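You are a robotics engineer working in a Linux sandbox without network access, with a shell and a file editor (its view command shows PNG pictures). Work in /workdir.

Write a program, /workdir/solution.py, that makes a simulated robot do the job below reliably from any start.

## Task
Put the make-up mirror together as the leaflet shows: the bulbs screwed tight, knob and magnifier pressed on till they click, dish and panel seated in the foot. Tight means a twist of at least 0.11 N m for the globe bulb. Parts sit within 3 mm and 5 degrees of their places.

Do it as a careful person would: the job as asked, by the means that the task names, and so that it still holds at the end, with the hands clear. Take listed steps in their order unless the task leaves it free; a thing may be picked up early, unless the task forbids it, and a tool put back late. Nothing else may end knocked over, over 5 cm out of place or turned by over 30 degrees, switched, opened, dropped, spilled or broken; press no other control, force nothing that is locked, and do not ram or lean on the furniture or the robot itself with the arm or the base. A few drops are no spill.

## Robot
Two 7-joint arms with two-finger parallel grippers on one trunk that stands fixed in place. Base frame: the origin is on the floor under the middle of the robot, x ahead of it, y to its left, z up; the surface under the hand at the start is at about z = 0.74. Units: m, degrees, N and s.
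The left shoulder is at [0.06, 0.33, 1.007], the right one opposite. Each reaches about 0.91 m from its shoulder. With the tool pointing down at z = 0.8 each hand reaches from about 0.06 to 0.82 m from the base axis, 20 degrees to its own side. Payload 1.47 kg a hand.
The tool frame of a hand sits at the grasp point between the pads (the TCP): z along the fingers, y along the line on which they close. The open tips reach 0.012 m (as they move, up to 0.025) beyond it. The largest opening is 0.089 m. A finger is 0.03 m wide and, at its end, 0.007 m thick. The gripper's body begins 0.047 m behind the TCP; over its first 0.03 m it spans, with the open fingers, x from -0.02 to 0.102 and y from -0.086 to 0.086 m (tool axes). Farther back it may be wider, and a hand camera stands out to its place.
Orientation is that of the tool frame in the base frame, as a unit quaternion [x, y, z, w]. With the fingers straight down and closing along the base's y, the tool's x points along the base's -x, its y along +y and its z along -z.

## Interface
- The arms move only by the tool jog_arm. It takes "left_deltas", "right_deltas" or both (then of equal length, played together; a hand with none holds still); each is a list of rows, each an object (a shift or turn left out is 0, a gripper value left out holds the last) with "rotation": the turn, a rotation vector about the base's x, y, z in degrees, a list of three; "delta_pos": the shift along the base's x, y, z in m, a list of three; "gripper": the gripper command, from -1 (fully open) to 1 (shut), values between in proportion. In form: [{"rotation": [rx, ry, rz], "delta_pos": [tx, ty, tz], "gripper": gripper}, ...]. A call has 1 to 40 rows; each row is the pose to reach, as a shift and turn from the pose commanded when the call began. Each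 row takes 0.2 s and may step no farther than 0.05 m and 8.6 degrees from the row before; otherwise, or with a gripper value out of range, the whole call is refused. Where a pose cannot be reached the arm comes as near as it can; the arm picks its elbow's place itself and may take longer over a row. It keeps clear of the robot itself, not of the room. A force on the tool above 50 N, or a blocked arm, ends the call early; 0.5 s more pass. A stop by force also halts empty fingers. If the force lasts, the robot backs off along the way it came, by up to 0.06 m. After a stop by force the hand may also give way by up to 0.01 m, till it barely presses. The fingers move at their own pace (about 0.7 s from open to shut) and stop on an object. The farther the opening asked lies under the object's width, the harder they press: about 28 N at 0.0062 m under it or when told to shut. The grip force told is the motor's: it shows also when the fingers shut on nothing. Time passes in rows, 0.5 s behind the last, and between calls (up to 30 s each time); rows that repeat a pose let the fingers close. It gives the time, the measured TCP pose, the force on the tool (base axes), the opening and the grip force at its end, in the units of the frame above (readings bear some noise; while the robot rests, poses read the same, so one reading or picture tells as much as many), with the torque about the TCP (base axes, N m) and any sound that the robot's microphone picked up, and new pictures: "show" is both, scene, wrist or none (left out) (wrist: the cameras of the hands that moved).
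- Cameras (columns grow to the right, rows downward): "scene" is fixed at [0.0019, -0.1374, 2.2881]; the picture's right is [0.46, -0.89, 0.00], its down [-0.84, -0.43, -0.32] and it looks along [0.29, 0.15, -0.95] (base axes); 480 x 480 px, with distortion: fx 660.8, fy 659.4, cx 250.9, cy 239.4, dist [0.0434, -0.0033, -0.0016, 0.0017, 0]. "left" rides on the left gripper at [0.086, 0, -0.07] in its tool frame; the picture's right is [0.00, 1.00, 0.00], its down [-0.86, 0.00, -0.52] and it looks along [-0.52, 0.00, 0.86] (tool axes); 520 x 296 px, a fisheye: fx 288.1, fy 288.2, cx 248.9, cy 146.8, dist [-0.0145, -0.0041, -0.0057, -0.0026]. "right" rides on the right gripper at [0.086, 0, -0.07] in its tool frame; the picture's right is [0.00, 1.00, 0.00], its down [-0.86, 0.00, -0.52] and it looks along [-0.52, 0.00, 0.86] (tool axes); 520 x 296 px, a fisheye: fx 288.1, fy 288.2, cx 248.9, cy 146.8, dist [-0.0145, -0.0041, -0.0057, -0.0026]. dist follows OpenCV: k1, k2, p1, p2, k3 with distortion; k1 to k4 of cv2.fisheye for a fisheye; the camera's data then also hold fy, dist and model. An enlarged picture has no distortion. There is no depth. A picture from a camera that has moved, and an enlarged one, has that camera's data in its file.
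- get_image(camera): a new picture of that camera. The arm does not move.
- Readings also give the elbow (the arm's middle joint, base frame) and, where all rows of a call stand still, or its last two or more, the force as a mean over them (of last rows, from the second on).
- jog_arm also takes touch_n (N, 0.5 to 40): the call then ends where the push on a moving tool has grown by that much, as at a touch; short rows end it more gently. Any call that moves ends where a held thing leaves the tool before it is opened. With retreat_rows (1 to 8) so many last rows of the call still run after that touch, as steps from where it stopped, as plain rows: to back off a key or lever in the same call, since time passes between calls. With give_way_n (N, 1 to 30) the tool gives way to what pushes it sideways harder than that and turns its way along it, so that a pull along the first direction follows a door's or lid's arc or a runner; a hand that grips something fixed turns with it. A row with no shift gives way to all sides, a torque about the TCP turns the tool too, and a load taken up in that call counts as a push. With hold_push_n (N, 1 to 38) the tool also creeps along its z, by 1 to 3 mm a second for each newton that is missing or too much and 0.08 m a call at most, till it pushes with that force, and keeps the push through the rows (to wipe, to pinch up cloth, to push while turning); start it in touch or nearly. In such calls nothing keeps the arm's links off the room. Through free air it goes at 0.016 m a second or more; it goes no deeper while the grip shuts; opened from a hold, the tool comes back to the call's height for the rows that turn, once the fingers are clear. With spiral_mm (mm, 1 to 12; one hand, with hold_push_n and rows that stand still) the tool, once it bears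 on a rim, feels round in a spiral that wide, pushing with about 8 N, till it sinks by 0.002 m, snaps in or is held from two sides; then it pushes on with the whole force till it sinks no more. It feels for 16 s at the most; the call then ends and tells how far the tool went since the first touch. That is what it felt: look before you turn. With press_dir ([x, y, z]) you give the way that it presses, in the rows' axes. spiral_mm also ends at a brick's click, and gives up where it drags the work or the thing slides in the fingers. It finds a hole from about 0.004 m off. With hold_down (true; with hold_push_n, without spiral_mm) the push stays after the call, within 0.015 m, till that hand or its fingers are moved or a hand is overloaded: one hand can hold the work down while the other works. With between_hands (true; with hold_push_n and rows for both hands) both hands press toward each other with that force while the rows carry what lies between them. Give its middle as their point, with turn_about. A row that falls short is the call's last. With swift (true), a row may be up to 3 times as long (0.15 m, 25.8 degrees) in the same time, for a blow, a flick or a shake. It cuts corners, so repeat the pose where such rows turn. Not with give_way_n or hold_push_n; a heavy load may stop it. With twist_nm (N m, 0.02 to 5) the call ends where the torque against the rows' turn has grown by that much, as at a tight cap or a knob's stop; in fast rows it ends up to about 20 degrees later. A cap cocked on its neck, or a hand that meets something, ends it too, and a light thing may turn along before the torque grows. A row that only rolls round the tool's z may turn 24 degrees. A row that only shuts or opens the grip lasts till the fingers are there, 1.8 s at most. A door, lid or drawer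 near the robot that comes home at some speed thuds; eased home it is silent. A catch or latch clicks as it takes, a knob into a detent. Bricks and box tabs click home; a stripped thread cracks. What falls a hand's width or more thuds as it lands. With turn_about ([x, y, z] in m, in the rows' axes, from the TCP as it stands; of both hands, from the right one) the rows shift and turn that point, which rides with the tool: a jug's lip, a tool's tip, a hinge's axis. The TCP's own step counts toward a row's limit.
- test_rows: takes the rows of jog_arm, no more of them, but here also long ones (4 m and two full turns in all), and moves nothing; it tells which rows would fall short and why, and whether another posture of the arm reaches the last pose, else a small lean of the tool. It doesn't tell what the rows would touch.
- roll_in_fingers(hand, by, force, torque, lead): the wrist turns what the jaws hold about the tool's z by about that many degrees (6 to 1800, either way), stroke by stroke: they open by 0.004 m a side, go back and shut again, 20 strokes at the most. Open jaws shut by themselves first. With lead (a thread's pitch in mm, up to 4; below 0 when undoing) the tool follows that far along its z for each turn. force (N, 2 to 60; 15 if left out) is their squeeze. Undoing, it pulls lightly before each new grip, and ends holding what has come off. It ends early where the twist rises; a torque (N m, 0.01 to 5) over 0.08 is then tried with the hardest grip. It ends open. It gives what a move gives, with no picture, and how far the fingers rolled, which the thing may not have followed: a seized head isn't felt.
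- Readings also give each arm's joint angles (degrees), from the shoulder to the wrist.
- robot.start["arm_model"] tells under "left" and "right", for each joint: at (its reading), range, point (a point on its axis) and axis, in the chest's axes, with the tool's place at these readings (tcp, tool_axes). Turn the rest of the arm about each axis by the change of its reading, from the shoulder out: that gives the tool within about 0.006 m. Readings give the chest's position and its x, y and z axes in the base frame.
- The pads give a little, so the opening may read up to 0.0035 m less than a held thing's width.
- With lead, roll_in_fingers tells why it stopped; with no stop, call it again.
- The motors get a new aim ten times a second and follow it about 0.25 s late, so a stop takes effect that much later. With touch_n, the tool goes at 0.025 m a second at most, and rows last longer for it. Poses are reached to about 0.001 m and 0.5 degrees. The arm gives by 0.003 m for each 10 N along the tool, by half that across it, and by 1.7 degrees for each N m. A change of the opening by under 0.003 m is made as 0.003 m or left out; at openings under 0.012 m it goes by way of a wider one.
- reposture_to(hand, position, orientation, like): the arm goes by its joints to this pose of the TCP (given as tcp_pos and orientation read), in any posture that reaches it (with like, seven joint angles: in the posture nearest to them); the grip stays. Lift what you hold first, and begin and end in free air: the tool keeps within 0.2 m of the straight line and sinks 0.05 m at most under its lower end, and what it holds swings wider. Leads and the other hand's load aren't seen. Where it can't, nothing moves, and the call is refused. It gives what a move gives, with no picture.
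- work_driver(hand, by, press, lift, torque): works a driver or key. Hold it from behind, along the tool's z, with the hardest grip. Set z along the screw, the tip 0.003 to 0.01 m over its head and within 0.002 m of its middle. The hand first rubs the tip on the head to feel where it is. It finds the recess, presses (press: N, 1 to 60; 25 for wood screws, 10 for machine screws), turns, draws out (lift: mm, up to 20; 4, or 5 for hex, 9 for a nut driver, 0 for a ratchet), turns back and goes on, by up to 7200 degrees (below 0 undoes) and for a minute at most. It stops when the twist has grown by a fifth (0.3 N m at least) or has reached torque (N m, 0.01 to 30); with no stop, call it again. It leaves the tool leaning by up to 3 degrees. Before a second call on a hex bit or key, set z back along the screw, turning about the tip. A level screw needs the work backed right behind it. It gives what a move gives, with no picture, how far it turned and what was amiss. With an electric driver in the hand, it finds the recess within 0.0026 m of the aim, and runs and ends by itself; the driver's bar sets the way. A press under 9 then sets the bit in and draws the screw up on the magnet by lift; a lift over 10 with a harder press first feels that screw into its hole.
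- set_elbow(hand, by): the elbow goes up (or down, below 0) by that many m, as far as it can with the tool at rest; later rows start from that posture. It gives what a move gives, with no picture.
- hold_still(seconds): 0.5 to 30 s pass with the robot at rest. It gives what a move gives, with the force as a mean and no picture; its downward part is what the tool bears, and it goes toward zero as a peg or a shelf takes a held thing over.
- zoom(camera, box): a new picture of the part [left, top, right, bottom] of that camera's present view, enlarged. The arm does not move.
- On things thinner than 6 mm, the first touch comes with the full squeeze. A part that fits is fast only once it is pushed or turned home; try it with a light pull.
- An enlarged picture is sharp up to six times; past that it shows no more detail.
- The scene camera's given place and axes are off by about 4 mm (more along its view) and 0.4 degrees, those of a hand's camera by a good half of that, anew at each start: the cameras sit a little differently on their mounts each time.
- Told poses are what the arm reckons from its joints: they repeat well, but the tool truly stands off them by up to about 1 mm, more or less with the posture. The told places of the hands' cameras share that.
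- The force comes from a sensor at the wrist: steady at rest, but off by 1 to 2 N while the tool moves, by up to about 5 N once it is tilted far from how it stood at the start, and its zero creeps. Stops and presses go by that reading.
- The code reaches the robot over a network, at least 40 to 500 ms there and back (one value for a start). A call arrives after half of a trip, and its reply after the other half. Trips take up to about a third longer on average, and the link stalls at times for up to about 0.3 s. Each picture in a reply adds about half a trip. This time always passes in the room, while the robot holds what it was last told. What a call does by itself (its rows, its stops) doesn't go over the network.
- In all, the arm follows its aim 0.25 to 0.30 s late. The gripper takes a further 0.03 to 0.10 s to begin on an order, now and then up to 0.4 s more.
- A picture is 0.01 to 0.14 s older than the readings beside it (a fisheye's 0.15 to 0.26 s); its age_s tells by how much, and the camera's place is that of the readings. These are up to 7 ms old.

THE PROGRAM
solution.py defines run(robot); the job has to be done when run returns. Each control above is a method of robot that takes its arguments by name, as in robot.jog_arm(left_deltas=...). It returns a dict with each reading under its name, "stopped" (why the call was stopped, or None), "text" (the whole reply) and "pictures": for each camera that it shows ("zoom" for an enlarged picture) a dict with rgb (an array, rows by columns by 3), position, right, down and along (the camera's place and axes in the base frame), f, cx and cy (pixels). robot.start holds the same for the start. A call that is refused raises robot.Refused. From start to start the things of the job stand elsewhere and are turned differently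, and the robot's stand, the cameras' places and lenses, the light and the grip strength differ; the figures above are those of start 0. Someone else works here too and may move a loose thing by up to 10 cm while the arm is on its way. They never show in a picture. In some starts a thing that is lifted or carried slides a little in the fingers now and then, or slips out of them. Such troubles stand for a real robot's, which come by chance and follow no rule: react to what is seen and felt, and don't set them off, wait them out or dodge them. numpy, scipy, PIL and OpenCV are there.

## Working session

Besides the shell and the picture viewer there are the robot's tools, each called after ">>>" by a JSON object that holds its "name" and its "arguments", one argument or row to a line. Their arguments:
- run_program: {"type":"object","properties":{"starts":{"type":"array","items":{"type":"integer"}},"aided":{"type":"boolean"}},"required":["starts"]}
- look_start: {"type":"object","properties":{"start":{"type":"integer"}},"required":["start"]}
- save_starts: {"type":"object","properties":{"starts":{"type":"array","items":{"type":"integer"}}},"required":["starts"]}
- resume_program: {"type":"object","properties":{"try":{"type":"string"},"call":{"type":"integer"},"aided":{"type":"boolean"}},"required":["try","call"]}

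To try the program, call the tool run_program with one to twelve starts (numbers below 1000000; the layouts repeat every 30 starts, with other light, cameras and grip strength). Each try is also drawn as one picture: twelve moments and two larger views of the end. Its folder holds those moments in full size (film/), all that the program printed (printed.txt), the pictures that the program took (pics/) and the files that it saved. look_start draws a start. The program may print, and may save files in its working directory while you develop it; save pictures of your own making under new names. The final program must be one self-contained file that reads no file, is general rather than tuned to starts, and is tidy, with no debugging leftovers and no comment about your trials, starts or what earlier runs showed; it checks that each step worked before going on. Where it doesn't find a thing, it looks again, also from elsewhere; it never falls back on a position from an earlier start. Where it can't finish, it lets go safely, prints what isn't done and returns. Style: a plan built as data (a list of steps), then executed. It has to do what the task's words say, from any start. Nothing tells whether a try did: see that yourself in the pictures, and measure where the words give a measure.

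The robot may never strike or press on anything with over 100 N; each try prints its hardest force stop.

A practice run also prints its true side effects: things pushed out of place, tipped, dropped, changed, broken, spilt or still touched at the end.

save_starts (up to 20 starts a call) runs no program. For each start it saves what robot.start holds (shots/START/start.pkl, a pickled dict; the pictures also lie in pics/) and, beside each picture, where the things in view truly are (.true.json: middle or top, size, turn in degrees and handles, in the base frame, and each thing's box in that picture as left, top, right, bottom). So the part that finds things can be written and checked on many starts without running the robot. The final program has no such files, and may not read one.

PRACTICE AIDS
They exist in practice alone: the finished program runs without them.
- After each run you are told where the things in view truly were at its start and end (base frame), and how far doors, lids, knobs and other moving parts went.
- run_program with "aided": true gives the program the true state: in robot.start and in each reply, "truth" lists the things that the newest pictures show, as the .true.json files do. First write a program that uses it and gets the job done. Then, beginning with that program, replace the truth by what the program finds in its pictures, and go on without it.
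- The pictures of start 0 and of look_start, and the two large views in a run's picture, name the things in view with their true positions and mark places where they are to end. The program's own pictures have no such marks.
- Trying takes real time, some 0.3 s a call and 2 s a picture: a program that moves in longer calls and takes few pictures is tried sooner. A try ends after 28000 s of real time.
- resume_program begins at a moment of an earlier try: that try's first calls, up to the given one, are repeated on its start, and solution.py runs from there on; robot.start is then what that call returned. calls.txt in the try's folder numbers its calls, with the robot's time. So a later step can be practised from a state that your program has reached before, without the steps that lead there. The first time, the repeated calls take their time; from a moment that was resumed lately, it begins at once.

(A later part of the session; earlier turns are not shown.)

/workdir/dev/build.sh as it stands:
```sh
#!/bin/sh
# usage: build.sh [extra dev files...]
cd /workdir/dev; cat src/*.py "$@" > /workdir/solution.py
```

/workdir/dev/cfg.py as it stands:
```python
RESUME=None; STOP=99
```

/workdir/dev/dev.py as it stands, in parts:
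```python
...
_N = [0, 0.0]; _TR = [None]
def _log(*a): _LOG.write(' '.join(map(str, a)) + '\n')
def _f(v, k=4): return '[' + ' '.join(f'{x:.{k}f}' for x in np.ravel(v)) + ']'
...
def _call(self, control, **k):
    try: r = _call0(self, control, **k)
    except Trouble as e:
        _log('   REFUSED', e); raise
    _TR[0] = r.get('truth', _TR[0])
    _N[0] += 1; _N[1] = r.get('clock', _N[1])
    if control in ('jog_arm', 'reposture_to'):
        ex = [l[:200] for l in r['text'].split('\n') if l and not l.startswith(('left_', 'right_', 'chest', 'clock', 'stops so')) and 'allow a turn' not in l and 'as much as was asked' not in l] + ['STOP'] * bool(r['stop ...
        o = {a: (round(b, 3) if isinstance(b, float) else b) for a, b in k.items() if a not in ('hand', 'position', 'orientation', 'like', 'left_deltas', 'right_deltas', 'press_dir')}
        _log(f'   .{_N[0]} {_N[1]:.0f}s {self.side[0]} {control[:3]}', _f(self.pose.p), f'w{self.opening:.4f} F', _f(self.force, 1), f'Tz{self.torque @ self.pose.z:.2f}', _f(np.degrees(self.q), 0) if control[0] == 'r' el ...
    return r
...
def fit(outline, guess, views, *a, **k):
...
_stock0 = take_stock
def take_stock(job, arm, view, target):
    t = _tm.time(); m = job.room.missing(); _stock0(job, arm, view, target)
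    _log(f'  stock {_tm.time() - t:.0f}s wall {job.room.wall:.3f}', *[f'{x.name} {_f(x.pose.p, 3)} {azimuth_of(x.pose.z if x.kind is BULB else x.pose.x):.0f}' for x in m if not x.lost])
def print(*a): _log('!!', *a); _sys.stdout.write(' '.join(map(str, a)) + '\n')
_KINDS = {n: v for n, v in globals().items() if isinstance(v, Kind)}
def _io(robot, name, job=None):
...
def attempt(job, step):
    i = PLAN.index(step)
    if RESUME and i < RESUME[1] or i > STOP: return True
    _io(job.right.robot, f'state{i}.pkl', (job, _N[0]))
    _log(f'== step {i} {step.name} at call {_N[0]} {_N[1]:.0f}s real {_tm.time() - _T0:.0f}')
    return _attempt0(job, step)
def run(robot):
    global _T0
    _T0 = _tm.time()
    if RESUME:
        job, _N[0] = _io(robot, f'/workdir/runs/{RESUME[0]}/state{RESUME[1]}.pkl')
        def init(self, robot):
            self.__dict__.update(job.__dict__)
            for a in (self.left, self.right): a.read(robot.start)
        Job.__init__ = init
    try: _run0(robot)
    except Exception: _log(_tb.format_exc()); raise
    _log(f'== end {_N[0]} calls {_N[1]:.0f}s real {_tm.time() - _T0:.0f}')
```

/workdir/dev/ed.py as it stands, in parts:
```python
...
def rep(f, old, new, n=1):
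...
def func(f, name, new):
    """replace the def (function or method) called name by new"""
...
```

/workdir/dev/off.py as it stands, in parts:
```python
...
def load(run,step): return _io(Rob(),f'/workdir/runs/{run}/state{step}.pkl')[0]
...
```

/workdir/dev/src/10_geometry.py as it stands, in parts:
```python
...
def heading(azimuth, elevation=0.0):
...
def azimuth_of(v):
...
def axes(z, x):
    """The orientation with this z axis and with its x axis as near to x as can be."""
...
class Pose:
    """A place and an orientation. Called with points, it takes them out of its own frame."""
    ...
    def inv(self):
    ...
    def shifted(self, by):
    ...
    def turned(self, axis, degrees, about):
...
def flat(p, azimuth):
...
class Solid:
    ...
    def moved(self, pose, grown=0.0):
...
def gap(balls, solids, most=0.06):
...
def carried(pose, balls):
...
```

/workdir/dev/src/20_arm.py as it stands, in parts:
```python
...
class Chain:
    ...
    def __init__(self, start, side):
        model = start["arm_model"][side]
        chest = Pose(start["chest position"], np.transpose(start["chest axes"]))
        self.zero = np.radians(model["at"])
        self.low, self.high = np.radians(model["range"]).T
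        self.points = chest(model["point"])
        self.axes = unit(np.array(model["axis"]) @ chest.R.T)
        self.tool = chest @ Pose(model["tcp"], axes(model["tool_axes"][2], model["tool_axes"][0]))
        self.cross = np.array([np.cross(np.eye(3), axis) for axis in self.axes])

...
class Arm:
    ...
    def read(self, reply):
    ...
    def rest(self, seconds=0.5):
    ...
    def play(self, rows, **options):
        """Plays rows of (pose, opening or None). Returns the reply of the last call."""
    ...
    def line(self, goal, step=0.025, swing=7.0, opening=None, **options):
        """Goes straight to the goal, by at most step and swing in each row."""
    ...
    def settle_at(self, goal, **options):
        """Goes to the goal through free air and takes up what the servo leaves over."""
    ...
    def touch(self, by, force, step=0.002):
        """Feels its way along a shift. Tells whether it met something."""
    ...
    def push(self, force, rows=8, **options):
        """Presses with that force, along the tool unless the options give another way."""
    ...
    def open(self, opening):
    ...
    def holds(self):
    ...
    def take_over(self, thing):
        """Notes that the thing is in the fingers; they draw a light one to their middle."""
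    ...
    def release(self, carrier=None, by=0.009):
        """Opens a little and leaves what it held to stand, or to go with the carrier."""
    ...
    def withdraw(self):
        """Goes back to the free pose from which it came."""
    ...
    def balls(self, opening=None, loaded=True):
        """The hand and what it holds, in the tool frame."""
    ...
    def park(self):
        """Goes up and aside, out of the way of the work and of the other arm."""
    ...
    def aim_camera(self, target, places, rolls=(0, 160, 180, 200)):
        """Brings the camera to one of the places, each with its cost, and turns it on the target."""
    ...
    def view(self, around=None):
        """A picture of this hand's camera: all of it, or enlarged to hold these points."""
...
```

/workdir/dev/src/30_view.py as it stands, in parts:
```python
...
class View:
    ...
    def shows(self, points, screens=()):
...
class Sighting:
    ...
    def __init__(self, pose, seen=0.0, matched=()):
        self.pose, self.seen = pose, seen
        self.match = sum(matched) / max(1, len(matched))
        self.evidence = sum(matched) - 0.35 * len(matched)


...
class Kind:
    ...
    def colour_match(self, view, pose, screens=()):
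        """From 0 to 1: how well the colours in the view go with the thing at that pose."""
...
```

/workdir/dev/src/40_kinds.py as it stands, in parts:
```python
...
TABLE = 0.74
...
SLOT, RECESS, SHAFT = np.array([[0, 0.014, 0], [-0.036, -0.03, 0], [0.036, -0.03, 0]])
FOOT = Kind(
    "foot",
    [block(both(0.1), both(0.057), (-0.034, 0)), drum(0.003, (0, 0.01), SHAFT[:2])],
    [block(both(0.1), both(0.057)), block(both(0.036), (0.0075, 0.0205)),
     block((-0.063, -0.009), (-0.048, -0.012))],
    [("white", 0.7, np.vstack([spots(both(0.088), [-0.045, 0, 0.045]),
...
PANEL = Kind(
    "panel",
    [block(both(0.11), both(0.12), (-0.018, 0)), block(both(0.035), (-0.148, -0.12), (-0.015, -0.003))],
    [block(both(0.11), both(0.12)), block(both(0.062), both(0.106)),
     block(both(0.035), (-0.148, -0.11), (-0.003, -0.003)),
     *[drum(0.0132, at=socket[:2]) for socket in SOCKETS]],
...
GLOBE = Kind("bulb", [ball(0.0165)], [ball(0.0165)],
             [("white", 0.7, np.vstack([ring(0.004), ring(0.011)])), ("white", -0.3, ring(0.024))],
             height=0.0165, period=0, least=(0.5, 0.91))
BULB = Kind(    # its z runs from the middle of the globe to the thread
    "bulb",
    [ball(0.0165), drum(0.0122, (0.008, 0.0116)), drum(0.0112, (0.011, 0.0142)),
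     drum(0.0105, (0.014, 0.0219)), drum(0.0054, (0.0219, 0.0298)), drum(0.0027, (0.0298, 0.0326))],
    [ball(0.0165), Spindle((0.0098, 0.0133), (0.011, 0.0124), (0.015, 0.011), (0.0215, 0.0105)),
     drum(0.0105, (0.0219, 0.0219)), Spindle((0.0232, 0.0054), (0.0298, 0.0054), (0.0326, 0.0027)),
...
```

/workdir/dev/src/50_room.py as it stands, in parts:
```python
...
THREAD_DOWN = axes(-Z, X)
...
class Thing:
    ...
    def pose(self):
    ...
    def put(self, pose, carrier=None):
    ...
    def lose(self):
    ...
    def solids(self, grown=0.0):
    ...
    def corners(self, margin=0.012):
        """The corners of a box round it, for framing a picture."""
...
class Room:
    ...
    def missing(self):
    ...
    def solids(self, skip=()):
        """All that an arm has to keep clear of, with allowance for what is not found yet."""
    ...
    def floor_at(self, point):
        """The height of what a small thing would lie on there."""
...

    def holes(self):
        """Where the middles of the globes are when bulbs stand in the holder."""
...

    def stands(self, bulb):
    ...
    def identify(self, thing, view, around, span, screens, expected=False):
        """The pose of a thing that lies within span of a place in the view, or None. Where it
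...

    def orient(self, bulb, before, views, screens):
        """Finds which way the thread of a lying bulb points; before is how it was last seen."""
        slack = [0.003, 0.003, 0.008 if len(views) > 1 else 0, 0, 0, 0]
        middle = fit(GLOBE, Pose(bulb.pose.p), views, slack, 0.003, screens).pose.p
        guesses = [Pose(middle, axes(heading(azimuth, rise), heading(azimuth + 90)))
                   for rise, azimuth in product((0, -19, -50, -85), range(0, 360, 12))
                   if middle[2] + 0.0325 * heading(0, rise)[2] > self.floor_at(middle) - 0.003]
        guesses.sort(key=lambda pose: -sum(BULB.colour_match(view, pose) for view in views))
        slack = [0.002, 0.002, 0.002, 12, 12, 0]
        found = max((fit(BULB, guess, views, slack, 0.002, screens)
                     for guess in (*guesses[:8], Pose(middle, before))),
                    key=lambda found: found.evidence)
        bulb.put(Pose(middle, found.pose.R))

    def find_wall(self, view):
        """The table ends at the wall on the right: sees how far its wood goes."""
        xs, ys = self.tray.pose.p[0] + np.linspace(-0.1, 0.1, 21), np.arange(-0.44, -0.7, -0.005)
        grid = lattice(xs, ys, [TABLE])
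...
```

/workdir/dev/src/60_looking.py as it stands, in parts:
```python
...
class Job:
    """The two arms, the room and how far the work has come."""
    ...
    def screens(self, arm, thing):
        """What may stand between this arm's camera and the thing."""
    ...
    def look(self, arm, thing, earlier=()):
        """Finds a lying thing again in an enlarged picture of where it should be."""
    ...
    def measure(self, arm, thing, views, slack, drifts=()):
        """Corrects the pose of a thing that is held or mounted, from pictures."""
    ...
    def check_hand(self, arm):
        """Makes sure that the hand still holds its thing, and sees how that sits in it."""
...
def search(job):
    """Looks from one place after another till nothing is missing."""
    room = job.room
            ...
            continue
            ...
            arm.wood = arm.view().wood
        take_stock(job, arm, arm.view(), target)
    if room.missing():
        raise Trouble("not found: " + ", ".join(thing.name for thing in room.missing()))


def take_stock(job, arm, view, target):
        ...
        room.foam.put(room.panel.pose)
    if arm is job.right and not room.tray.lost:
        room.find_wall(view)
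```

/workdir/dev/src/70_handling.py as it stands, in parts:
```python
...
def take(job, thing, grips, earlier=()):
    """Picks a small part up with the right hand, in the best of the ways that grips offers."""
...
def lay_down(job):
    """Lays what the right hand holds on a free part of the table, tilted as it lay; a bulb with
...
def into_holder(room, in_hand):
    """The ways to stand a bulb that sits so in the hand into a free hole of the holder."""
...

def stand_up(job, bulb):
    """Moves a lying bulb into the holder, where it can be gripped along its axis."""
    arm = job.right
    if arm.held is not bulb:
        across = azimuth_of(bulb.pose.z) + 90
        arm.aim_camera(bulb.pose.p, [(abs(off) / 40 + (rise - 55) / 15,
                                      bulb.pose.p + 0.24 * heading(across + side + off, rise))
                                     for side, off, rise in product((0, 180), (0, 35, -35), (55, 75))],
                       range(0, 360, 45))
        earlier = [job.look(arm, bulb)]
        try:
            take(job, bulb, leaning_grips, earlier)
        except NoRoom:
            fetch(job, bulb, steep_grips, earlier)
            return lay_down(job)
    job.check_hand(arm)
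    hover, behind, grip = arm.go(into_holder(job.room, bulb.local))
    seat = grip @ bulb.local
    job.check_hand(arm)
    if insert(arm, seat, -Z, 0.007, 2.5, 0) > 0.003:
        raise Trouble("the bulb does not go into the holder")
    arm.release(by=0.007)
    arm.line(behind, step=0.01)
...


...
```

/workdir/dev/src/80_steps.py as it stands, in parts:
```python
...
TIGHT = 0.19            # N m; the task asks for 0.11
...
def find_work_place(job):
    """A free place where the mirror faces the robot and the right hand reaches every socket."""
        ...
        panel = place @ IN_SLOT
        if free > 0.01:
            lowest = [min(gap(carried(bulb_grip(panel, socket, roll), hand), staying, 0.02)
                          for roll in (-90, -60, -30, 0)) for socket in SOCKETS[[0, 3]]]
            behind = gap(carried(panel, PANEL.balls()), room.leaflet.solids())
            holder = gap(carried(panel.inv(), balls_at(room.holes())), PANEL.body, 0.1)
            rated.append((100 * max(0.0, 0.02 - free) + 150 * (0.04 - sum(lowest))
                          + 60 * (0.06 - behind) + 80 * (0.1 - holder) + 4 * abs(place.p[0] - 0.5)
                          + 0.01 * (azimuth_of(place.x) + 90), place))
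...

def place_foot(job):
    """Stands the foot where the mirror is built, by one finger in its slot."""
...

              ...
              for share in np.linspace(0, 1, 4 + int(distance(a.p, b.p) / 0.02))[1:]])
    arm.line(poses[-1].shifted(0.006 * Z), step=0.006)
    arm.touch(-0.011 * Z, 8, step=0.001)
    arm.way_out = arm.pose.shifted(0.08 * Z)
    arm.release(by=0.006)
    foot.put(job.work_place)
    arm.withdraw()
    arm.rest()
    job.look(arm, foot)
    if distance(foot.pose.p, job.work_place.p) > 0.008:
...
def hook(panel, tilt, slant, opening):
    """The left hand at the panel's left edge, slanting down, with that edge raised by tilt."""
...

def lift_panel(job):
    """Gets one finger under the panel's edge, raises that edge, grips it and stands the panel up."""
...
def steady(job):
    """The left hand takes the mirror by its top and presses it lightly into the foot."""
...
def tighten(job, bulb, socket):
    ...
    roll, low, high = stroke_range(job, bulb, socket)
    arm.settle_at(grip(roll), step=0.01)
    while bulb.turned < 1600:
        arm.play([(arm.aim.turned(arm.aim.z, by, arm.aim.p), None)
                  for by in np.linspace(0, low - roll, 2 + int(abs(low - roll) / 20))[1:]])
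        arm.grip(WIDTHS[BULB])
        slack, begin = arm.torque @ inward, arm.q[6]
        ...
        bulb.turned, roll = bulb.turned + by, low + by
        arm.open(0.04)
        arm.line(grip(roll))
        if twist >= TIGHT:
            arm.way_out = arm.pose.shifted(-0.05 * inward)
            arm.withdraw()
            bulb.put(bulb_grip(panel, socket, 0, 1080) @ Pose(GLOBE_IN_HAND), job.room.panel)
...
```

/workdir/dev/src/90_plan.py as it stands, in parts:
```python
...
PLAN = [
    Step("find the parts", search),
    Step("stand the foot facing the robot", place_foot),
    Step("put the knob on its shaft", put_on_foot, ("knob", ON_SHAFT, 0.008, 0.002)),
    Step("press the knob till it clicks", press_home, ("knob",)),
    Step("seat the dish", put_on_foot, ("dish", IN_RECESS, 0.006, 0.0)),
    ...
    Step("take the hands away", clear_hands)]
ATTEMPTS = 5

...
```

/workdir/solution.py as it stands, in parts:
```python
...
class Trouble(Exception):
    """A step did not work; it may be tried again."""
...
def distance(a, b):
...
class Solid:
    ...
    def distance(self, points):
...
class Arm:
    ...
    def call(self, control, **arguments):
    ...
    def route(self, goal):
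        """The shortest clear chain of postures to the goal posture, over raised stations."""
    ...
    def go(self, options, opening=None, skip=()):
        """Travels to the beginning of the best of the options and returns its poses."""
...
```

```bash
cd /workdir/dev; python3 - <<'EOF'
from ed import *
func('50','orient','''
    def orient(self, bulb, before, views, screens):
        """Finds which way the thread of a lying bulb points; before is how it was last seen."""
        slack = [0.003, 0.003, 0.008 if len(views) > 1 else 0, 0, 0, 0]
        middle = fit(GLOBE, Pose(bulb.pose.p), views, slack, 0.003, screens).pose.p
        guesses = [Pose(middle, before)]
        for rise in (0, -19, -50, -85):
            if middle[2] + 0.0325 * heading(0, rise)[2] > self.floor_at(middle) - 0.003:
                around = [Pose(middle, axes(heading(azimuth, rise), heading(azimuth + 90)))
                          for azimuth in range(0, 360, 12)]
                around.sort(key=lambda pose: -sum(BULB.colour_match(view, pose) for view in views))
                guesses += around[:5]
        slack = [0.002, 0.002, 0.002, 8, 8, 0]
        found = max((fit(BULB, guess, views, slack, 0.002, screens) for guess in guesses),
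                    key=lambda found: found.evidence)
        bulb.put(Pose(middle, found.pose.R))
''')
rep('30','0.35 * len(matched)','0.45 * len(matched)')
EOF
python3 t10.py /workdir/runs/023_start0/p*0[146]_look_bulb.pkl /workdir/runs/024_start*/p*look_bulb.pkl
cat > t11.py <<'EOF'
from off import *
job=load('024_start4',10); a=job.right; room=job.room
a.q=np.radians([0]*7)
print(open('/workdir/runs/024_start4/log.txt').read().split('== step 10')[1][:1500])
EOF
python3 t11.py | grep rep | cut -c1-150; grep ' rep ' /workdir/runs/024_start1/log.txt | tail -5 | cut -c1-150
```

```text
023_start0 p0604 1 [ 0.4392 -0.315   0.7565] az -162 rise 1 m 0.72 | old az -163 2  0.2s
024_start1 p0023 1 [ 0.3755 -0.2223  0.7605] az 125 rise -29 m 0.86 | old az 126 -17  0.2s
024_start1 p0024 1 [ 0.5514 -0.2627  0.7565] az -101 rise 2 m 0.76 | old az -103 3  0.2s
024_start1 p0025 1 [ 0.4814 -0.211   0.7605] az 57 rise 2 m 0.88 | old az 57 3  0.2s
024_start2 p0023 1 [ 0.3583 -0.1636  0.7605] az -86 rise 1 m 0.78 | old az -85 -2  0.2s
024_start2 p0024 1 [ 0.3411 -0.2794  0.7565] az 136 rise -0 m 0.80 | old az 134 0  0.2s
024_start2 p0466 1 [ 0.3781 -0.1604  0.7605] az -86 rise 2 m 0.79 | old az -86 4  0.2s
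024_start2 p0478 1 [ 0.3771 -0.1596  0.7605] az -87 rise 2 m 0.82 | old az -88 2  0.2s
024_start2 p0483 2 [ 0.3763 -0.1595  0.7615] az -86 rise 0 m 0.71 | old az -88 -18  0.3s
024_start2 p0495 1 [ 0.3768 -0.1594  0.7605] az -87 rise 2 m 0.83 | old az -62 -25  0.2s
024_start2 p0499 2 [ 0.376  -0.1595  0.7615] az -86 rise 1 m 0.77 | old az -88 6  0.3s
024_start2 p0511 1 [ 0.3769 -0.1597  0.7605] az -87 rise 2 m 0.83 | old az -88 6  0.2s
024_start2 p0515 2 [ 0.3762 -0.1595  0.7614] az -86 rise 0 m 0.73 | old az -88 -16  0.3s
024_start2 p0527 1 [ 0.3769 -0.1592  0.7605] az -87 rise 2 m 0.84 | old az -62 -25  0.2s
024_start2 p0531 2 [ 0.3759 -0.1594  0.7619] az -86 rise 1 m 0.81 | old az -88 6  0.3s
024_start3 p0023 1 [ 0.575  -0.1546  0.7605] az 170 rise 1 m 0.83 | old az 170 2  0.2s
024_start3 p0024 1 [ 0.4625 -0.1808  0.7605] az -17 rise -9 m 0.82 | old az -18 -9  0.2s
024_start3 p0050 1 [ 0.6376 -0.1866  0.7565] az 96 rise 1 m 0.80 | old az 96 2  0.2s
024_start4 p0023 1 [ 0.4306 -0.3233  0.7565] az 159 rise 1 m 0.69 | old az 159 2  0.2s
024_start4 p0024 1 [ 0.4084 -0.1726  0.7605] az -2 rise 2 m 0.82 | old az -2 4  0.2s
024_start4 p0032 1 [ 0.6143 -0.0771  0.7565] az 61 rise -20 m 0.86 | old az 61 -21  0.2s
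024_start4 p0390 1 [ 0.6155 -0.0758  0.7565] az 58 rise -23 m 0.81 | old az 60 -21  0.2s
024_start4 p0397 2 [ 0.6155 -0.0757  0.7566] az 61 rise -20 m 0.81 | old az 62 -21  0.3s
   .387 682s r rep [0.4710 0.0736 0.8811] w0.0403 F [2.1 2.0 -0.8] Tz-0.01 [68 36 -1 101 -72 80 113] 
   .388 683s r rep [0.5275 -0.0139 0.8477] w0.0403 F [1.9 1.5 0.4] Tz-0.00 [56 36 -2 104 -69 74 150] 
   .391 687s r rep [0.4924 -0.0158 0.8933] w0.0403 F [1.7 0.9 -0.1] Tz-0.00 [55 14 -4 122 -65 52 120] 
   .392 688s r rep [0.5240 -0.0271 0.8716] w0.0403 F [1.9 1.1 -0.6] Tz-0.00 [42 12 -7 128 -67 21 90] 
   .393 690s r rep [0.5976 -0.1061 0.8348] w0.0403 F [1.9 0.6 -1.7] Tz0.02 [11 40 -12 108 -88 -47 46] 
   .145 237s l rep [0.3697 0.2134 1.0898] w0.0375 F [-0.1 0.1 0.1] Tz0.01 [-12 -17 15 114 23 101 60] 
   .146 239s l rep [0.5086 0.1684 1.0762] w0.0375 F [0.6 0.8 0.5] Tz0.00 [1 -0 19 100 0 81 130] 
   .153 253s r rep [0.4074 0.0175 0.9656] w0.0429 F [-1.1 2.5 -0.7] Tz-0.01 [52 4 4 160 21 -54 58] 
   .156 259s r rep [0.3820 0.0645 0.9935] w0.0429 F [-0.8 1.5 -0.9] Tz-0.02 [56 -13 -4 142 40 13 -159] 
   .159 262s r rep [0.5063 -0.0505 0.8596] w0.0429 F [-0.2 0.3 -0.4] Tz-0.02 [30 18 2 113 -1 50 -162] 
```

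```bash
cd /workdir/dev; python3 - <<'EOF'
from ed import *
func('20','travel','''
    def swing_to(self, q, pose=None, splits=3):
        """Goes by the joints to a posture; in smaller legs where the robot refuses a long one."""
        goal = pose or self.chain.pose(q)
        try:
            reply = self.call("reposture_to", hand=self.side, position=goal.p.tolist(),
                              orientation=Rotation.from_matrix(goal.R).as_quat().tolist(),
                              like=np.degrees(q).tolist())
        except Trouble:
            if not splits:
                raise
            self.swing_to((self.q + q) / 2, None, splits - 1)
            return self.swing_to(q, pose, splits - 1)
        self.aim = self.pose
        if reply["stopped"]:
            raise Trouble(f"the {self.side} arm was stopped: {reply['stopped']}")

    def travel(self, pose, q):
        """Goes to the pose by the joints, round everything known to be in the room."""
        self.way_out = None
        for station in self.route(q)[:-1]:
            self.swing_to(station)
        self.swing_to(q, pose)
''')
rep('dev.py',"_log('   REFUSED', e); raise","_log('   REFUSED', e, _f(np.degrees(self.q), 0), _f(k.get('like', []), 0), _f(k.get('position', []), 3)); raise")
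rep('dev.py','''    if RESUME:
        job, _N[0] = _io(robot, f'/workdir/runs/{RESUME[0]}/state{RESUME[1]}.pkl')
''','''    global RESUME
    if RESUME:
        saved = [(r, *_io(robot, f'/workdir/runs/{r[0]}/state{r[1]}.pkl')) for r in RESUME]
        RESUME, job, _N[0] = min(saved, key=lambda s: distance(s[1].right.pose.p, robot.start['right_tcp_pos']) + distance(s[1].left.pose.p, robot.start['left_tcp_pos']))
''')
rep('dev.py',"if RESUME and i < RESUME[1] or i > STOP: return True","if RESUME and not RESUME[1] <= i <= (RESUME[2:] or [99])[0] or i > STOP: return True")
EOF
cat > go.sh <<'EOF'
#!/bin/bash
# go.sh [run:step[:stop] ...] : build with the harness ; STOP=n env for plain runs
cd /workdir/dev; R=""
for a in "$@"; do IFS=: read r s e <<< "$a"; R="$R('$r',$s,${e:-99}),"; echo -n "$r "; grep "== step $s " /workdir/runs/$r/log.txt; done
echo "RESUME=[$R]; STOP=${STOP:-99}" > cfg.py
sh build.sh dev.py; python3 -m py_compile /workdir/solution.py
EOF
./go.sh 024_start1:7:7 024_start4:10:10
```

```text
024_start1 == step 7 screw in bulb 1 at call 158 260s real 317
024_start4 == step 10 screw in bulb 4 at call 386 678s real 883
```

>>> {"name": "resume_program", "arguments": {
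  "try": "024_start1",
  "call": 158
}}

```text
start 1: the program ran to its end; ended at 404 s after 77 calls; force stops 0; side effects: vm panel is still touched; picture: runs/025_start1/film.png
truly, at the start (base frame, m): mirror foot middle [0.459, 0.134, 0.762], turned 82.0 degrees; mirror panel middle [0.381, 0.404, 0.782], turned -76.0 degrees; pink ring dish middle [0.549, -0.167, 0.756], turned 111.0 degrees; globe bulb middle [0.383, -0.066, 0.771], turned 98.0 degrees; globe bulb middle [0.445, -0.058, 0.771], turned 98.0 degrees; globe bulb middle [0.506, -0.05, 0.771], turned 98.0 degrees; globe bulb middle [0.485, -0.204, 0.76], turned 96.0 degrees; globe bulb middle [0.55, -0.27, 0.756], turned -100.0 degrees; globe bulb middle [0.371, -0.216, 0.758], turned 85.0 degrees; dimmer knob middle [0.384, -0.194, 0.752], turned 97.0 degrees; round magnifier middle [0.483, -0.301, 0.747], turned 172.0 degrees; blue parts tray middle [0.454, -0.129, 0.749], turned -82.0 degrees; mirror leaflet middle [0.791, 0.174, 0.873], turned -93.0 degrees; foam mirror rest middle [0.395, 0.408, 0.755], turned -76.0 degrees
truly, at the end (base frame, m): mirror foot middle [0.495, 0.163, 0.762], turned -70.0 degrees; mirror panel middle [0.505, 0.166, 0.882], turned -70.0 degrees; pink ring dish middle [0.454, 0.187, 0.78], turned 110.0 degrees; globe bulb middle [0.383, -0.066, 0.771], turned 98.0 degrees; globe bulb middle [0.445, -0.058, 0.771], turned 98.0 degrees; globe bulb middle [0.456, 0.24, 0.976], turned -70.0 degrees; globe bulb middle [0.469, -0.194, 0.761], turned 146.0 degrees; globe bulb middle [0.55, -0.27, 0.756], turned -100.0 degrees; globe bulb middle [0.368, -0.216, 0.758], turned 90.0 degrees; dimmer knob middle [0.479, 0.119, 0.785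], turned 117.0 degrees; round magnifier middle [0.483, -0.301, 0.747], turned 172.0 degrees; foam mirror rest middle [0.394, 0.408, 0.755], turned -76.0 degrees; mirror leaflet middle [0.791, 0.174, 0.873], turned -93.0 degrees; blue parts tray middle [0.454, -0.129, 0.749], turned -82.0 degrees
The mirror is put together.
```

>>> {"name": "resume_program", "arguments": {
  "try": "024_start4",
  "call": 386
}}

```text
start 4: the program ran to its end; ended at 886 s after 105 calls; force stops 0; side effects: vm panel is still touched; picture: runs/026_start4/film.png
truly, at the start (base frame, m): mirror foot middle [0.463, 0.131, 0.762], turned -73.0 degrees; mirror panel middle [0.424, 0.408, 0.782], turned -108.0 degrees; pink ring dish middle [0.573, -0.257, 0.752], turned 58.0 degrees; globe bulb middle [0.386, -0.053, 0.771], turned 90.0 degrees; globe bulb middle [0.448, -0.053, 0.771], turned 90.0 degrees; globe bulb middle [0.51, -0.053, 0.771], turned 90.0 degrees; globe bulb middle [0.619, -0.069, 0.754], turned -33.0 degrees; globe bulb middle [0.417, -0.171, 0.761], turned -92.0 degrees; globe bulb middle [0.424, -0.319, 0.757], turned 69.0 degrees; dimmer knob middle [0.37, -0.181, 0.752], turned 90.0 degrees; round magnifier middle [0.514, -0.181, 0.751], turned 90.0 degrees; blue parts tray middle [0.448, -0.125, 0.749], turned -90.0 degrees; mirror leaflet middle [0.764, 0.072, 0.873], turned -80.0 degrees; foam mirror rest middle [0.437, 0.403, 0.755], turned -108.0 degrees
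truly, at the end (base frame, m): mirror foot middle [0.553, 0.138, 0.762], turned -90.0 degrees; mirror panel middle [0.564, 0.139, 0.882], turned -90.0 degrees; pink ring dish middle [0.523, 0.175, 0.78], turned 90.0 degrees; globe bulb middle [0.544, 0.225, 0.976], turned 89.0 degrees; globe bulb middle [0.544, 0.225, 0.896], turned 90.0 degrees; globe bulb middle [0.544, 0.053, 0.976], turned 90.0 degrees; globe bulb middle [0.544, 0.053, 0.896], turned 90.0 degrees; globe bulb middle [0.41, -0.173, 0.761], turned -94.0 degrees; globe bulb middle [0.424, -0.319, 0.757], turned 69.0 degrees; dimmer knob middle [0.523, 0.102, 0.785], turned 120.0 degrees; round magnifier middle [0.51, -0.184, 0.751], turned 89.0 degrees; blue parts tray middle [0.446, -0.127, 0.749], turned -92.0 degrees; mirror leaflet middle [0.764, 0.072, 0.873], turned -80.0 degrees; foam mirror rest middle [0.437, 0.404, 0.755], turned -108.0 degrees
The mirror is put together.
```

```bash
cd /workdir/dev; grep -E 'REFUSED| rep ' /workdir/runs/025_start1/log.txt | cut -c1-220; echo;  awk '{n=substr($1,2)+0} !(n>=432)' /workdir/runs/026_start4/log.txt | sed -n '18,64p' | cut -c1-220
```

```text
   .159 262s r rep [0.5070 -0.0507 0.8592] w0.0429 F [0.1 0.4 -0.5] Tz-0.01 [30 18 2 112 -1 50 -163] 
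   REFUSED reposture_to was refused: it found no way there; nothing moved [29 18 4 113 -2 50 -162] [71 17 1 120 -84 69 12] [0.416 0.102 0.946]
   .170 282s r rep [0.4553 -0.0160 0.8663] w0.0324 F [0.5 1.0 0.0] Tz-0.03 [50 18 2 116 -43 59 -75] 
   .171 284s r rep [0.4160 0.1012 0.9463] w0.0324 F [-0.2 2.8 0.2] Tz-0.03 [69 17 3 120 -84 69 12] 
   .172 286s r rep [0.4018 0.2217 0.9761] w0.0324 F [-0.9 3.1 -0.7] Tz-0.01 [74 24 -0 117 -121 68 72] 

   .403 707s r jog [0.5974 -0.1044 0.8348] w0.0319 F [2.5 0.2 -2.1] Tz0.01 j7 49 
  measure  #404 bulb [0.6014 -0.0980 0.8133] d [-1.7 0.1 1.9] rot [0.45 0.81 -0.36] m [0.66 0.66 0.67 0.67 0.56 0.68] seen [0.89]
  rate stand_up 72 options cost 0.7 0.9s [0.18 0.32 -0.93] [-0.54 -0.75 -0.37]
   REFUSED reposture_to was refused: it found no way there; nothing moved [13 38 -14 109 -89 -44 49] [13 26 0 106 -153 -37 -62] [0.499 -0.127 0.837]
   .405 710s r rep [0.5204 -0.0917 0.8297] w0.0319 F [1.1 0.7 -1.7] Tz0.01 [12 32 -6 107 -121 -40 -6] 
   .406 713s r rep [0.4992 -0.1261 0.8376] w0.0319 F [1.0 0.6 -1.2] Tz0.01 [12 26 2 106 -154 -36 -61] 
  measure  #408 bulb [0.5082 -0.1117 0.8227] d [0.4 0.2 -0.1] rot [-0.05 -0.07 -1.00] m [0.74 0.80 0.80 0.55 0.75 0.80] seen [0.90]
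   .409 715s r jog [0.4985 -0.1280 0.8058] w0.0319 F [0.9 -0.1 -1.8] Tz0.00 j7 -76 
   .410 716s r jog [0.4986 -0.1277 0.8076] w0.0319 F [1.2 0.5 -1.4] Tz0.00 j7 -75 
   .411 718s r jog [0.4992 -0.1276 0.8014] w0.0319 F [1.1 0.5 -1.4] Tz0.02 j7 -76 {'touch_n': 2.5} STOP
   .412 736s r jog [0.4989 -0.1262 0.7916] w0.0319 F [-0.5 -0.6 9.2] Tz0.05 j7 -80 {'hold_push_n': 9, 'spiral_mm': 4} the right tool went since the first touch: [-0.0007, 0.0012, -0.0007]
   .413 737s r jog [0.4985 -0.1261 0.7915] w0.0399 F [1.2 0.5 -0.9] Tz0.01 j7 -80 
   .414 738s r jog [0.4952 -0.1335 0.8118] w0.0399 F [1.1 0.9 -1.0] Tz-0.00 j7 -66 
   .415 740s r jog [0.4992 -0.1262 0.8370] w0.0399 F [1.2 0.2 -1.1] Tz0.00 j7 -62 
  rate take 120 options cost 1.5 0.4s [0.00 0.00 -1.00] [0.00 1.00 0.00]
   .416 743s r rep [0.6054 -0.0741 0.9811] w0.0399 F [2.4 1.4 -1.0] Tz-0.01 [19 6 2 124 -64 8 -74] 
   .417 745s r rep [0.5087 -0.1116 0.8602] w0.0399 F [0.2 0.1 -0.5] Tz-0.00 [22 13 4 119 -1 48 -63] 
   .418 746s r jog [0.5089 -0.1116 0.8593] w0.0468 F [0.3 0.2 -0.4] Tz0.00 j7 -63 
   .420 751s r jog [0.5087 -0.1125 0.8246] w0.0468 F [0.2 0.2 -0.1] Tz0.00 j7 -64 {'touch_n': 5}
  look  #421 bulb [0.5078 -0.1124 0.7795] d [-0.7 -0.3 -0.0] rot [-0.00 -0.00 -1.00] m [0.81 0.81] seen [1.00]
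   .422 752s r jog [0.5069 -0.1127 0.8240] w0.0468 F [0.4 0.3 -0.2] Tz0.00 j7 -64 
   .423 753s r jog [0.5078 -0.1119 0.8257] w0.0468 F [0.5 0.3 0.0] Tz0.01 j7 -64 
   .424 757s r jog [0.5084 -0.1127 0.7935] w0.0468 F [0.5 0.2 -0.2] Tz0.01 j7 -64 {'touch_n': 5}
   .425 758s r jog [0.5086 -0.1127 0.7938] w0.0319 F [0.5 0.2 0.0] Tz0.00 j7 -64 
   .426 759s r jog [0.5078 -0.1129 0.8144] w0.0319 F [0.5 0.2 -0.5] Tz0.01 j7 -64 
   .427 760s r jog [0.5084 -0.1117 0.8591] w0.0319 F [0.4 0.2 -0.4] Tz0.01 j7 -64 
  measure  #428 bulb [0.5085 -0.1124 0.8438] d [-0.9 0.1 1.0] rot [-0.00 -0.02 -1.00] m [0.76 0.76 0.76 0.41 0.81 0.77] seen [0.87]
   .429 764s r rep [0.4186 -0.2077 0.8905] w0.0319 F [0.9 1.3 0.4] Tz-0.01 [36 -4 7 144 -56 64 -2] 
   .430 766s r rep [0.4861 0.0541 0.8972] w0.0319 F [3.1 1.9 -1.5] Tz-0.04 [62 27 1 128 -116 79 67] 
  measure  #432 panel [0.5571 0.1395 0.8964] d [-0.0 0.7 -0.4] rot [0.0 0.0 0.0] m [0.76 0.76] seen [0.12]
  measure  #433 bulb [0.5029 0.0527 0.8980] d [-0.8 0.6 1.0] rot [1.00 0.02 -0.01] m [0.71 0.71 0.29 0.25 0.71 0.58] seen [0.87]
!! The mirror is put together.
== end 490 calls 886s real 361
```

```bash
cd /workdir/dev; python3 - <<'EOF'
from ed import *
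rep('20','''        self.low, self.high = np.radians(model["range"]).T
''','''        self.low, self.high = np.radians(model["range"]).T
        self.low[3] = np.radians(25)    # the arm will not straighten its elbow any farther
''')
rep('50','''    def holes(self):''','''    def neighbours(self, thing):
        """The small parts that lie loose near a thing, the nearest first."""
        loose = [other for other in (*self.bulbs, self.knob, self.dish, self.magnifier)
                 if not (other is thing or other.lost or other.carrier or self.stands(other))]
        return sorted((other for other in loose if distance(other.pose.p, thing.pose.p) < 0.1),
                      key=lambda other: distance(other.pose.p, thing.pose.p))

    def holes(self):''')
rep('60','''def take_stock(job, arm, view, target):''','''def look_over(job, thing):
    """Looks at a lying part from aside, and at what lies round it, since bulbs roll."""
    arm, middle = job.right, thing.pose.p
    across = azimuth_of(thing.pose.z) + 90 if thing.kind is BULB else 180
    arm.aim_camera(middle, [(abs(off) / 40 + (rise - 55) / 15 * (thing.kind is BULB),
                             middle + 0.24 * heading(across + side + off, rise))
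                            for side, off, rise in product((0, 180), (0, 35, -35), (55, 75))],
                   range(0, 360, 45))
    whole = arm.view()
    for other in job.room.neighbours(thing):
        if whole.shows(other.corners(0)).mean() > 0.7:
            with suppress(Trouble):
                job.look(arm, other)
    take_stock(job, arm, whole, middle[:2])
    if job.room.missing():
        raise Trouble(f"the {job.room.missing()[0].name} is not where it was")
    return job.look(arm, thing)


def take_stock(job, arm, view, target):''')
rep('60','''    if arm is job.right and not room.tray.lost:
        room.find_wall(view)
''','')
rep('60','''        take_stock(job, arm, arm.view(), target)
''','''        view = arm.view()
        if arm is job.right and not room.tray.lost:
            room.tray.put(room.identify(room.tray, view, room.tray.pose.p, 0.1, job.screens(arm, room.tray))
                          or room.tray.pose)
        take_stock(job, arm, view, target)
        if arm is job.right and not room.tray.lost:
            room.find_wall(view)
''')
func('70','fetch','''
def fetch(job, thing, grips):
    """Picks a small part up; lays its neighbours aside first if they leave no room."""
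    earlier = [] if job.room.stands(thing) else [look_over(job, thing)]
    for neighbour in job.room.neighbours(thing):
        try:
            return take(job, thing, grips, earlier)
        except NoRoom:
            with suppress(NoRoom):
                take(job, neighbour, steep_grips if neighbour.kind is BULB else flat_grips)
        if job.right.held:
            lay_down(job)
    take(job, thing, grips, earlier)
''')
func('70','stand_up','''
def stand_up(job, bulb):
    """Moves a lying bulb into the holder, where it can be gripped along its axis."""
    arm, tray = job.right, job.room.tray
    if arm.held is not bulb:
        try:
            take(job, bulb, leaning_grips, [look_over(job, bulb)])
        except NoRoom:
            fetch(job, bulb, steep_grips)
            return lay_down(job)
    job.check_hand(arm)
    _, behind, grip = arm.go(into_holder(job.room, bulb.local))
    seat = tray.pose.inv() @ grip @ bulb.local
    job.measure(arm, tray, [arm.view()], [0.004, 0.004, 0, 0, 0, 2])
    job.check_hand(arm)
    if insert(arm, tray.pose @ seat, -Z, 0.007, 2.5) > 0.003:
        raise Trouble("the bulb does not go into the holder")
    arm.release(by=0.007)
    arm.line(behind, step=0.01)
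    arm.withdraw()
    bulb.put(Pose(tray.pose(seat.p - 0.003 * Z), THREAD_DOWN))
''')
func('70','insert','''
def insert(arm, seat, way, lead, force):
    """Feeds what the hand holds into a seat whose mouth lies lead before it, and feels round
    for the mouth if it sticks there. Returns by how much it stays short of the seat."""
    def short():
        return (seat.p - arm.held.pose.p) @ way

    arm.settle_at((seat @ arm.held.local.inv()).shifted(-(lead + 0.004) * way))
    arm.touch((lead + 0.007) * way, force, step=0.001 + lead / 30)
    if short() > 0.003:
        arm.touch((short() + 0.003) * way, force + 3, step=0.001)
    if short() > lead - 0.003:
        arm.push(9, rows=3, spiral_mm=4, press_dir=way.tolist())
    return short()
''')
rep('80','''        if free > 0.01:
''','''        if free > 0.01 and distance(place(RECESS)[:2], job.right.chain.points[0, :2]) < 0.695:
''')
rep('80','''            behind = gap(carried(panel, PANEL.balls()), room.leaflet.solids())
''','''            behind = gap(carried(place, FOOT.balls()), room.leaflet.solids(), 0.04)
''')
rep('80','60 * (0.06 - behind)','70 * (0.04 - behind)')
func('80','lift_panel','''
def raising(lying):
    """The poses and openings with which a finger under the panel's edge raises that edge."""
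    return [(hook(lying, tilt, slant, opening), opening) for tilt, slant, opening in (
        (0, 35, 0.054), (3, 33, 0.054), (6, 27, 0.054), (9, 21, 0.054), (13, 15, 0.054),
        (13, 15, 0.044), (13, 15, 0.034), (13, 15, 0.024), (13, 15, 0.018))]


def way_up(lying):
    """The hand's way under the lying panel, and on with it till it is upright."""
    under = hook(lying, 0, 35, 0.054).shifted(-0.001 * Z)
    lifted = hook(lying, 0, 0, 0.018).shifted(0.24 * Z)
    return [under.shifted(0.07 * Z - 0.07 * under.z), under.shifted(-0.05 * under.z), under,
            lifted.shifted(-0.17 * Z), *[lifted.turned(lifted.z, by, lifted.p) for by in (0, 45, 90)]]


def lift_panel(job):
    """Gets one finger under the panel's edge, raises that edge, grips it and stands the panel up."""
    arm, panel = job.left, job.room.panel
    job.right.park()
    arm.aim_camera(panel.pose.p, [(0, panel.pose.p + 0.3 * heading(180, 75))])
    job.look(arm, panel)
    arm.go([(0, way_up(panel.pose))], 0.054, [panel, job.room.foam])
    job.measure(arm, panel, [arm.view()], [0.004, 0.004, 0, 0, 0, 2])
    _, near, under, low, lifted, _, upright = way_up(panel.pose)
    arm.line(near)
    if arm.touch(under.p - arm.pose.p, 5) and distance(under.p, arm.pose.p) > 0.005:
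        raise Trouble("the finger does not get under the panel")
    for pose, opening in raising(panel.pose)[1:]:
        arm.line(pose, step=0.004, swing=3, opening=opening)
    arm.grip(0.018)
    panel.lay = panel.pose
    arm.take_over(panel)
    panel.local, arm.way_out = hook(Pose(), 0, 0, 0.018).inv(), None
    arm.line(low, step=0.005, swing=3)
    arm.line(lifted, step=0.02)
    arm.line(upright, swing=6)


def lay_panel_back(job):
    arm, panel = job.left, job.room.panel
    hover, near, _, low, lifted, _, _ = way_up(panel.lay)
    arm.go([(0, [lifted, low])])
    arm.line(low, step=0.015)
    for pose, opening in raising(panel.lay)[::-1]:
        arm.line(pose, step=0.004, swing=3, opening=opening)
    arm.held, arm.way_out = None, hover
    panel.put(panel.lay)
    arm.line(near, step=0.01)
    arm.withdraw()
''')
rep('80','''        arm.play([(arm.aim.turned(arm.aim.z, by, arm.aim.p), None)
                  for by in np.linspace(0, low - roll, 2 + int(abs(low - roll) / 20))[1:]])
''','''        arm.line(grip(roll))
        arm.play([(arm.aim.turned(arm.aim.z, by, arm.aim.p), None)
                  for by in np.linspace(0, low - roll, 2 + int(abs(low - roll) / 20))[1:]])
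''')
rep('80','''    arm.settle_at(grip(roll), step=0.01)
    while bulb.turned < 1600:
''','''    arm.way_out = grip(roll).shifted(-0.05 * inward)
    while bulb.turned < 1600:
''')
rep('80','''        arm.open(0.04)
        arm.line(grip(roll))
        if twist >= TIGHT:
            arm.way_out = arm.pose.shifted(-0.05 * inward)
            arm.withdraw()''','''        arm.open(0.04)
        arm.way_out = grip(roll).shifted(-0.05 * inward)
        if twist >= TIGHT:
            arm.withdraw()''')
func('90','run','''
def give_up(job):
    """Puts down whatever the hands hold and takes them away."""
    for action in (free_hands, put_down, clear_hands):
        with suppress(Trouble):
            action(job)


def run(robot):
    job = Job(robot)
    for number, step in enumerate(PLAN):
        if not attempt(job, step):
            give_up(job)
            print("Not done: " + "; ".join(step.name for step in PLAN[number:-1]))
            return
    print("The mirror is put together.")
''')
func('90','recover','''
def free_hands(job):
    """Notes what has left the fingers, and brings the hands back into free air."""
    job.right.rest()
    for arm in (job.right, job.left)[:2 - job.steadied]:
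        if arm.held and not arm.holds():
            arm.held.lose()
            arm.held = None
        if not arm.held and arm.holds():
            arm.release()
        arm.withdraw()


def put_down(job):
    if job.right.held is job.room.foot:
        set_foot_down(job, job.room.foot.pose)
    if job.right.held:
        lay_down(job)
    if job.left.held:
        lay_panel_back(job)


def recover(job):
    """After a trouble: frees the hands and looks for what is missing or may have moved."""
    free_hands(job)
    search(job)
    if job.steadied and not job.right.held:
        steady(job)
''')
rep('90','ATTEMPTS = 5','ATTEMPTS = 8')
rep('80','''    arm.line(poses[-1].shifted(0.006 * Z), step=0.006)
    arm.touch(-0.011 * Z, 8, step=0.001)
    arm.way_out = arm.pose.shifted(0.08 * Z)
    arm.release(by=0.006)
    foot.put(job.work_place)
    arm.withdraw()
    arm.rest()
''','''    set_foot_down(job, job.work_place)
    arm.rest()
''')
rep('80','''def place_foot(job):''','''def set_foot_down(job, place):
    arm, foot = job.right, job.room.foot
    place = flat([*place.p[:2], TABLE + FOOT.height], azimuth_of(place.x))
    arm.line(place.shifted(0.006 * Z) @ foot.local.inv(), step=0.006)
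    arm.touch(-0.011 * Z, 8, step=0.001)
    arm.way_out = arm.pose.shifted(0.08 * Z)
    arm.release(by=0.006)
    foot.put(place)
    arm.withdraw()


def place_foot(job):''')
rep('dev.py','''def print(*a)''','''_t0 = tighten
def tighten(job, bulb, socket):
    _t0(job, bulb, socket); _log(f'  tight after {bulb.turned:.0f}')
def print(*a)''')
rep('dev.py',"    _log(f'  stock","    if m: _log(f'  stock")
EOF
STOP=0 ./go.sh
```

```text
(no output)
```

```bash
cd /workdir/dev; cat > t12.py <<'EOF'
from off import *
for s in map(int,sys.argv[1:]):
    run=sorted(glob.glob(f'/workdir/runs/*_start{s}/state1.pkl'))[-1].split('/')[-2]
    job=load(run,1); job.right.chain.low[3]=np.radians(25)
    job.left.q=np.radians([-11,-32,-16,127,-8,85,-158]); job.left.pose=job.left.chain.pose(job.left.q)
    t=time.time()
    try: w=find_work_place(job); print(s,w.p,round(azimuth_of(w.x)),'tray',job.room.tray.pose.p[:2],f'{time.time()-t:.1f}s')
    except Trouble as e: print(s,e)
EOF
python3 t12.py 1 2 3 4
```

```text
1 [0.495 0.164 0.774] -70 tray [ 0.454  -0.1298] 5.5s
2 [0.51  0.14  0.774] -90 tray [ 0.3851 -0.1108] 3.4s
3 [0.5473 0.132  0.774 ] -90 tray [ 0.4973 -0.1247] 4.1s
4 [0.555 0.14  0.774] -90 tray [ 0.4465 -0.1271] 4.0s
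```

```bash
cd /workdir/dev && ./go.sh && cat cfg.py && wc -l src/*.py ../solution.py && cat go.sh build.sh
```

```text
RESUME=[]; STOP=99
   228 src/10_geometry.py
   467 src/20_arm.py
   249 src/30_view.py
    87 src/40_kinds.py
   160 src/50_room.py
   156 src/60_looking.py
   197 src/70_handling.py
   405 src/80_steps.py
    80 src/90_plan.py
  2122 ../solution.py
  4151 total
#!/bin/bash
# go.sh [run:step[:stop] ...] : build with the harness ; STOP=n env for plain runs
cd /workdir/dev; R=""
for a in "$@"; do IFS=: read r s e <<< "$a"; R="$R('$r',$s,${e:-99}),"; echo -n "$r "; grep "== step $s " /workdir/runs/$r/log.txt; done
echo "RESUME=[$R]; STOP=${STOP:-99}" > cfg.py
sh build.sh dev.py; python3 -m py_compile /workdir/solution.py
#!/bin/sh
# usage: build.sh [extra dev files...]
cd /workdir/dev; cat src/*.py "$@" > /workdir/solution.py
```

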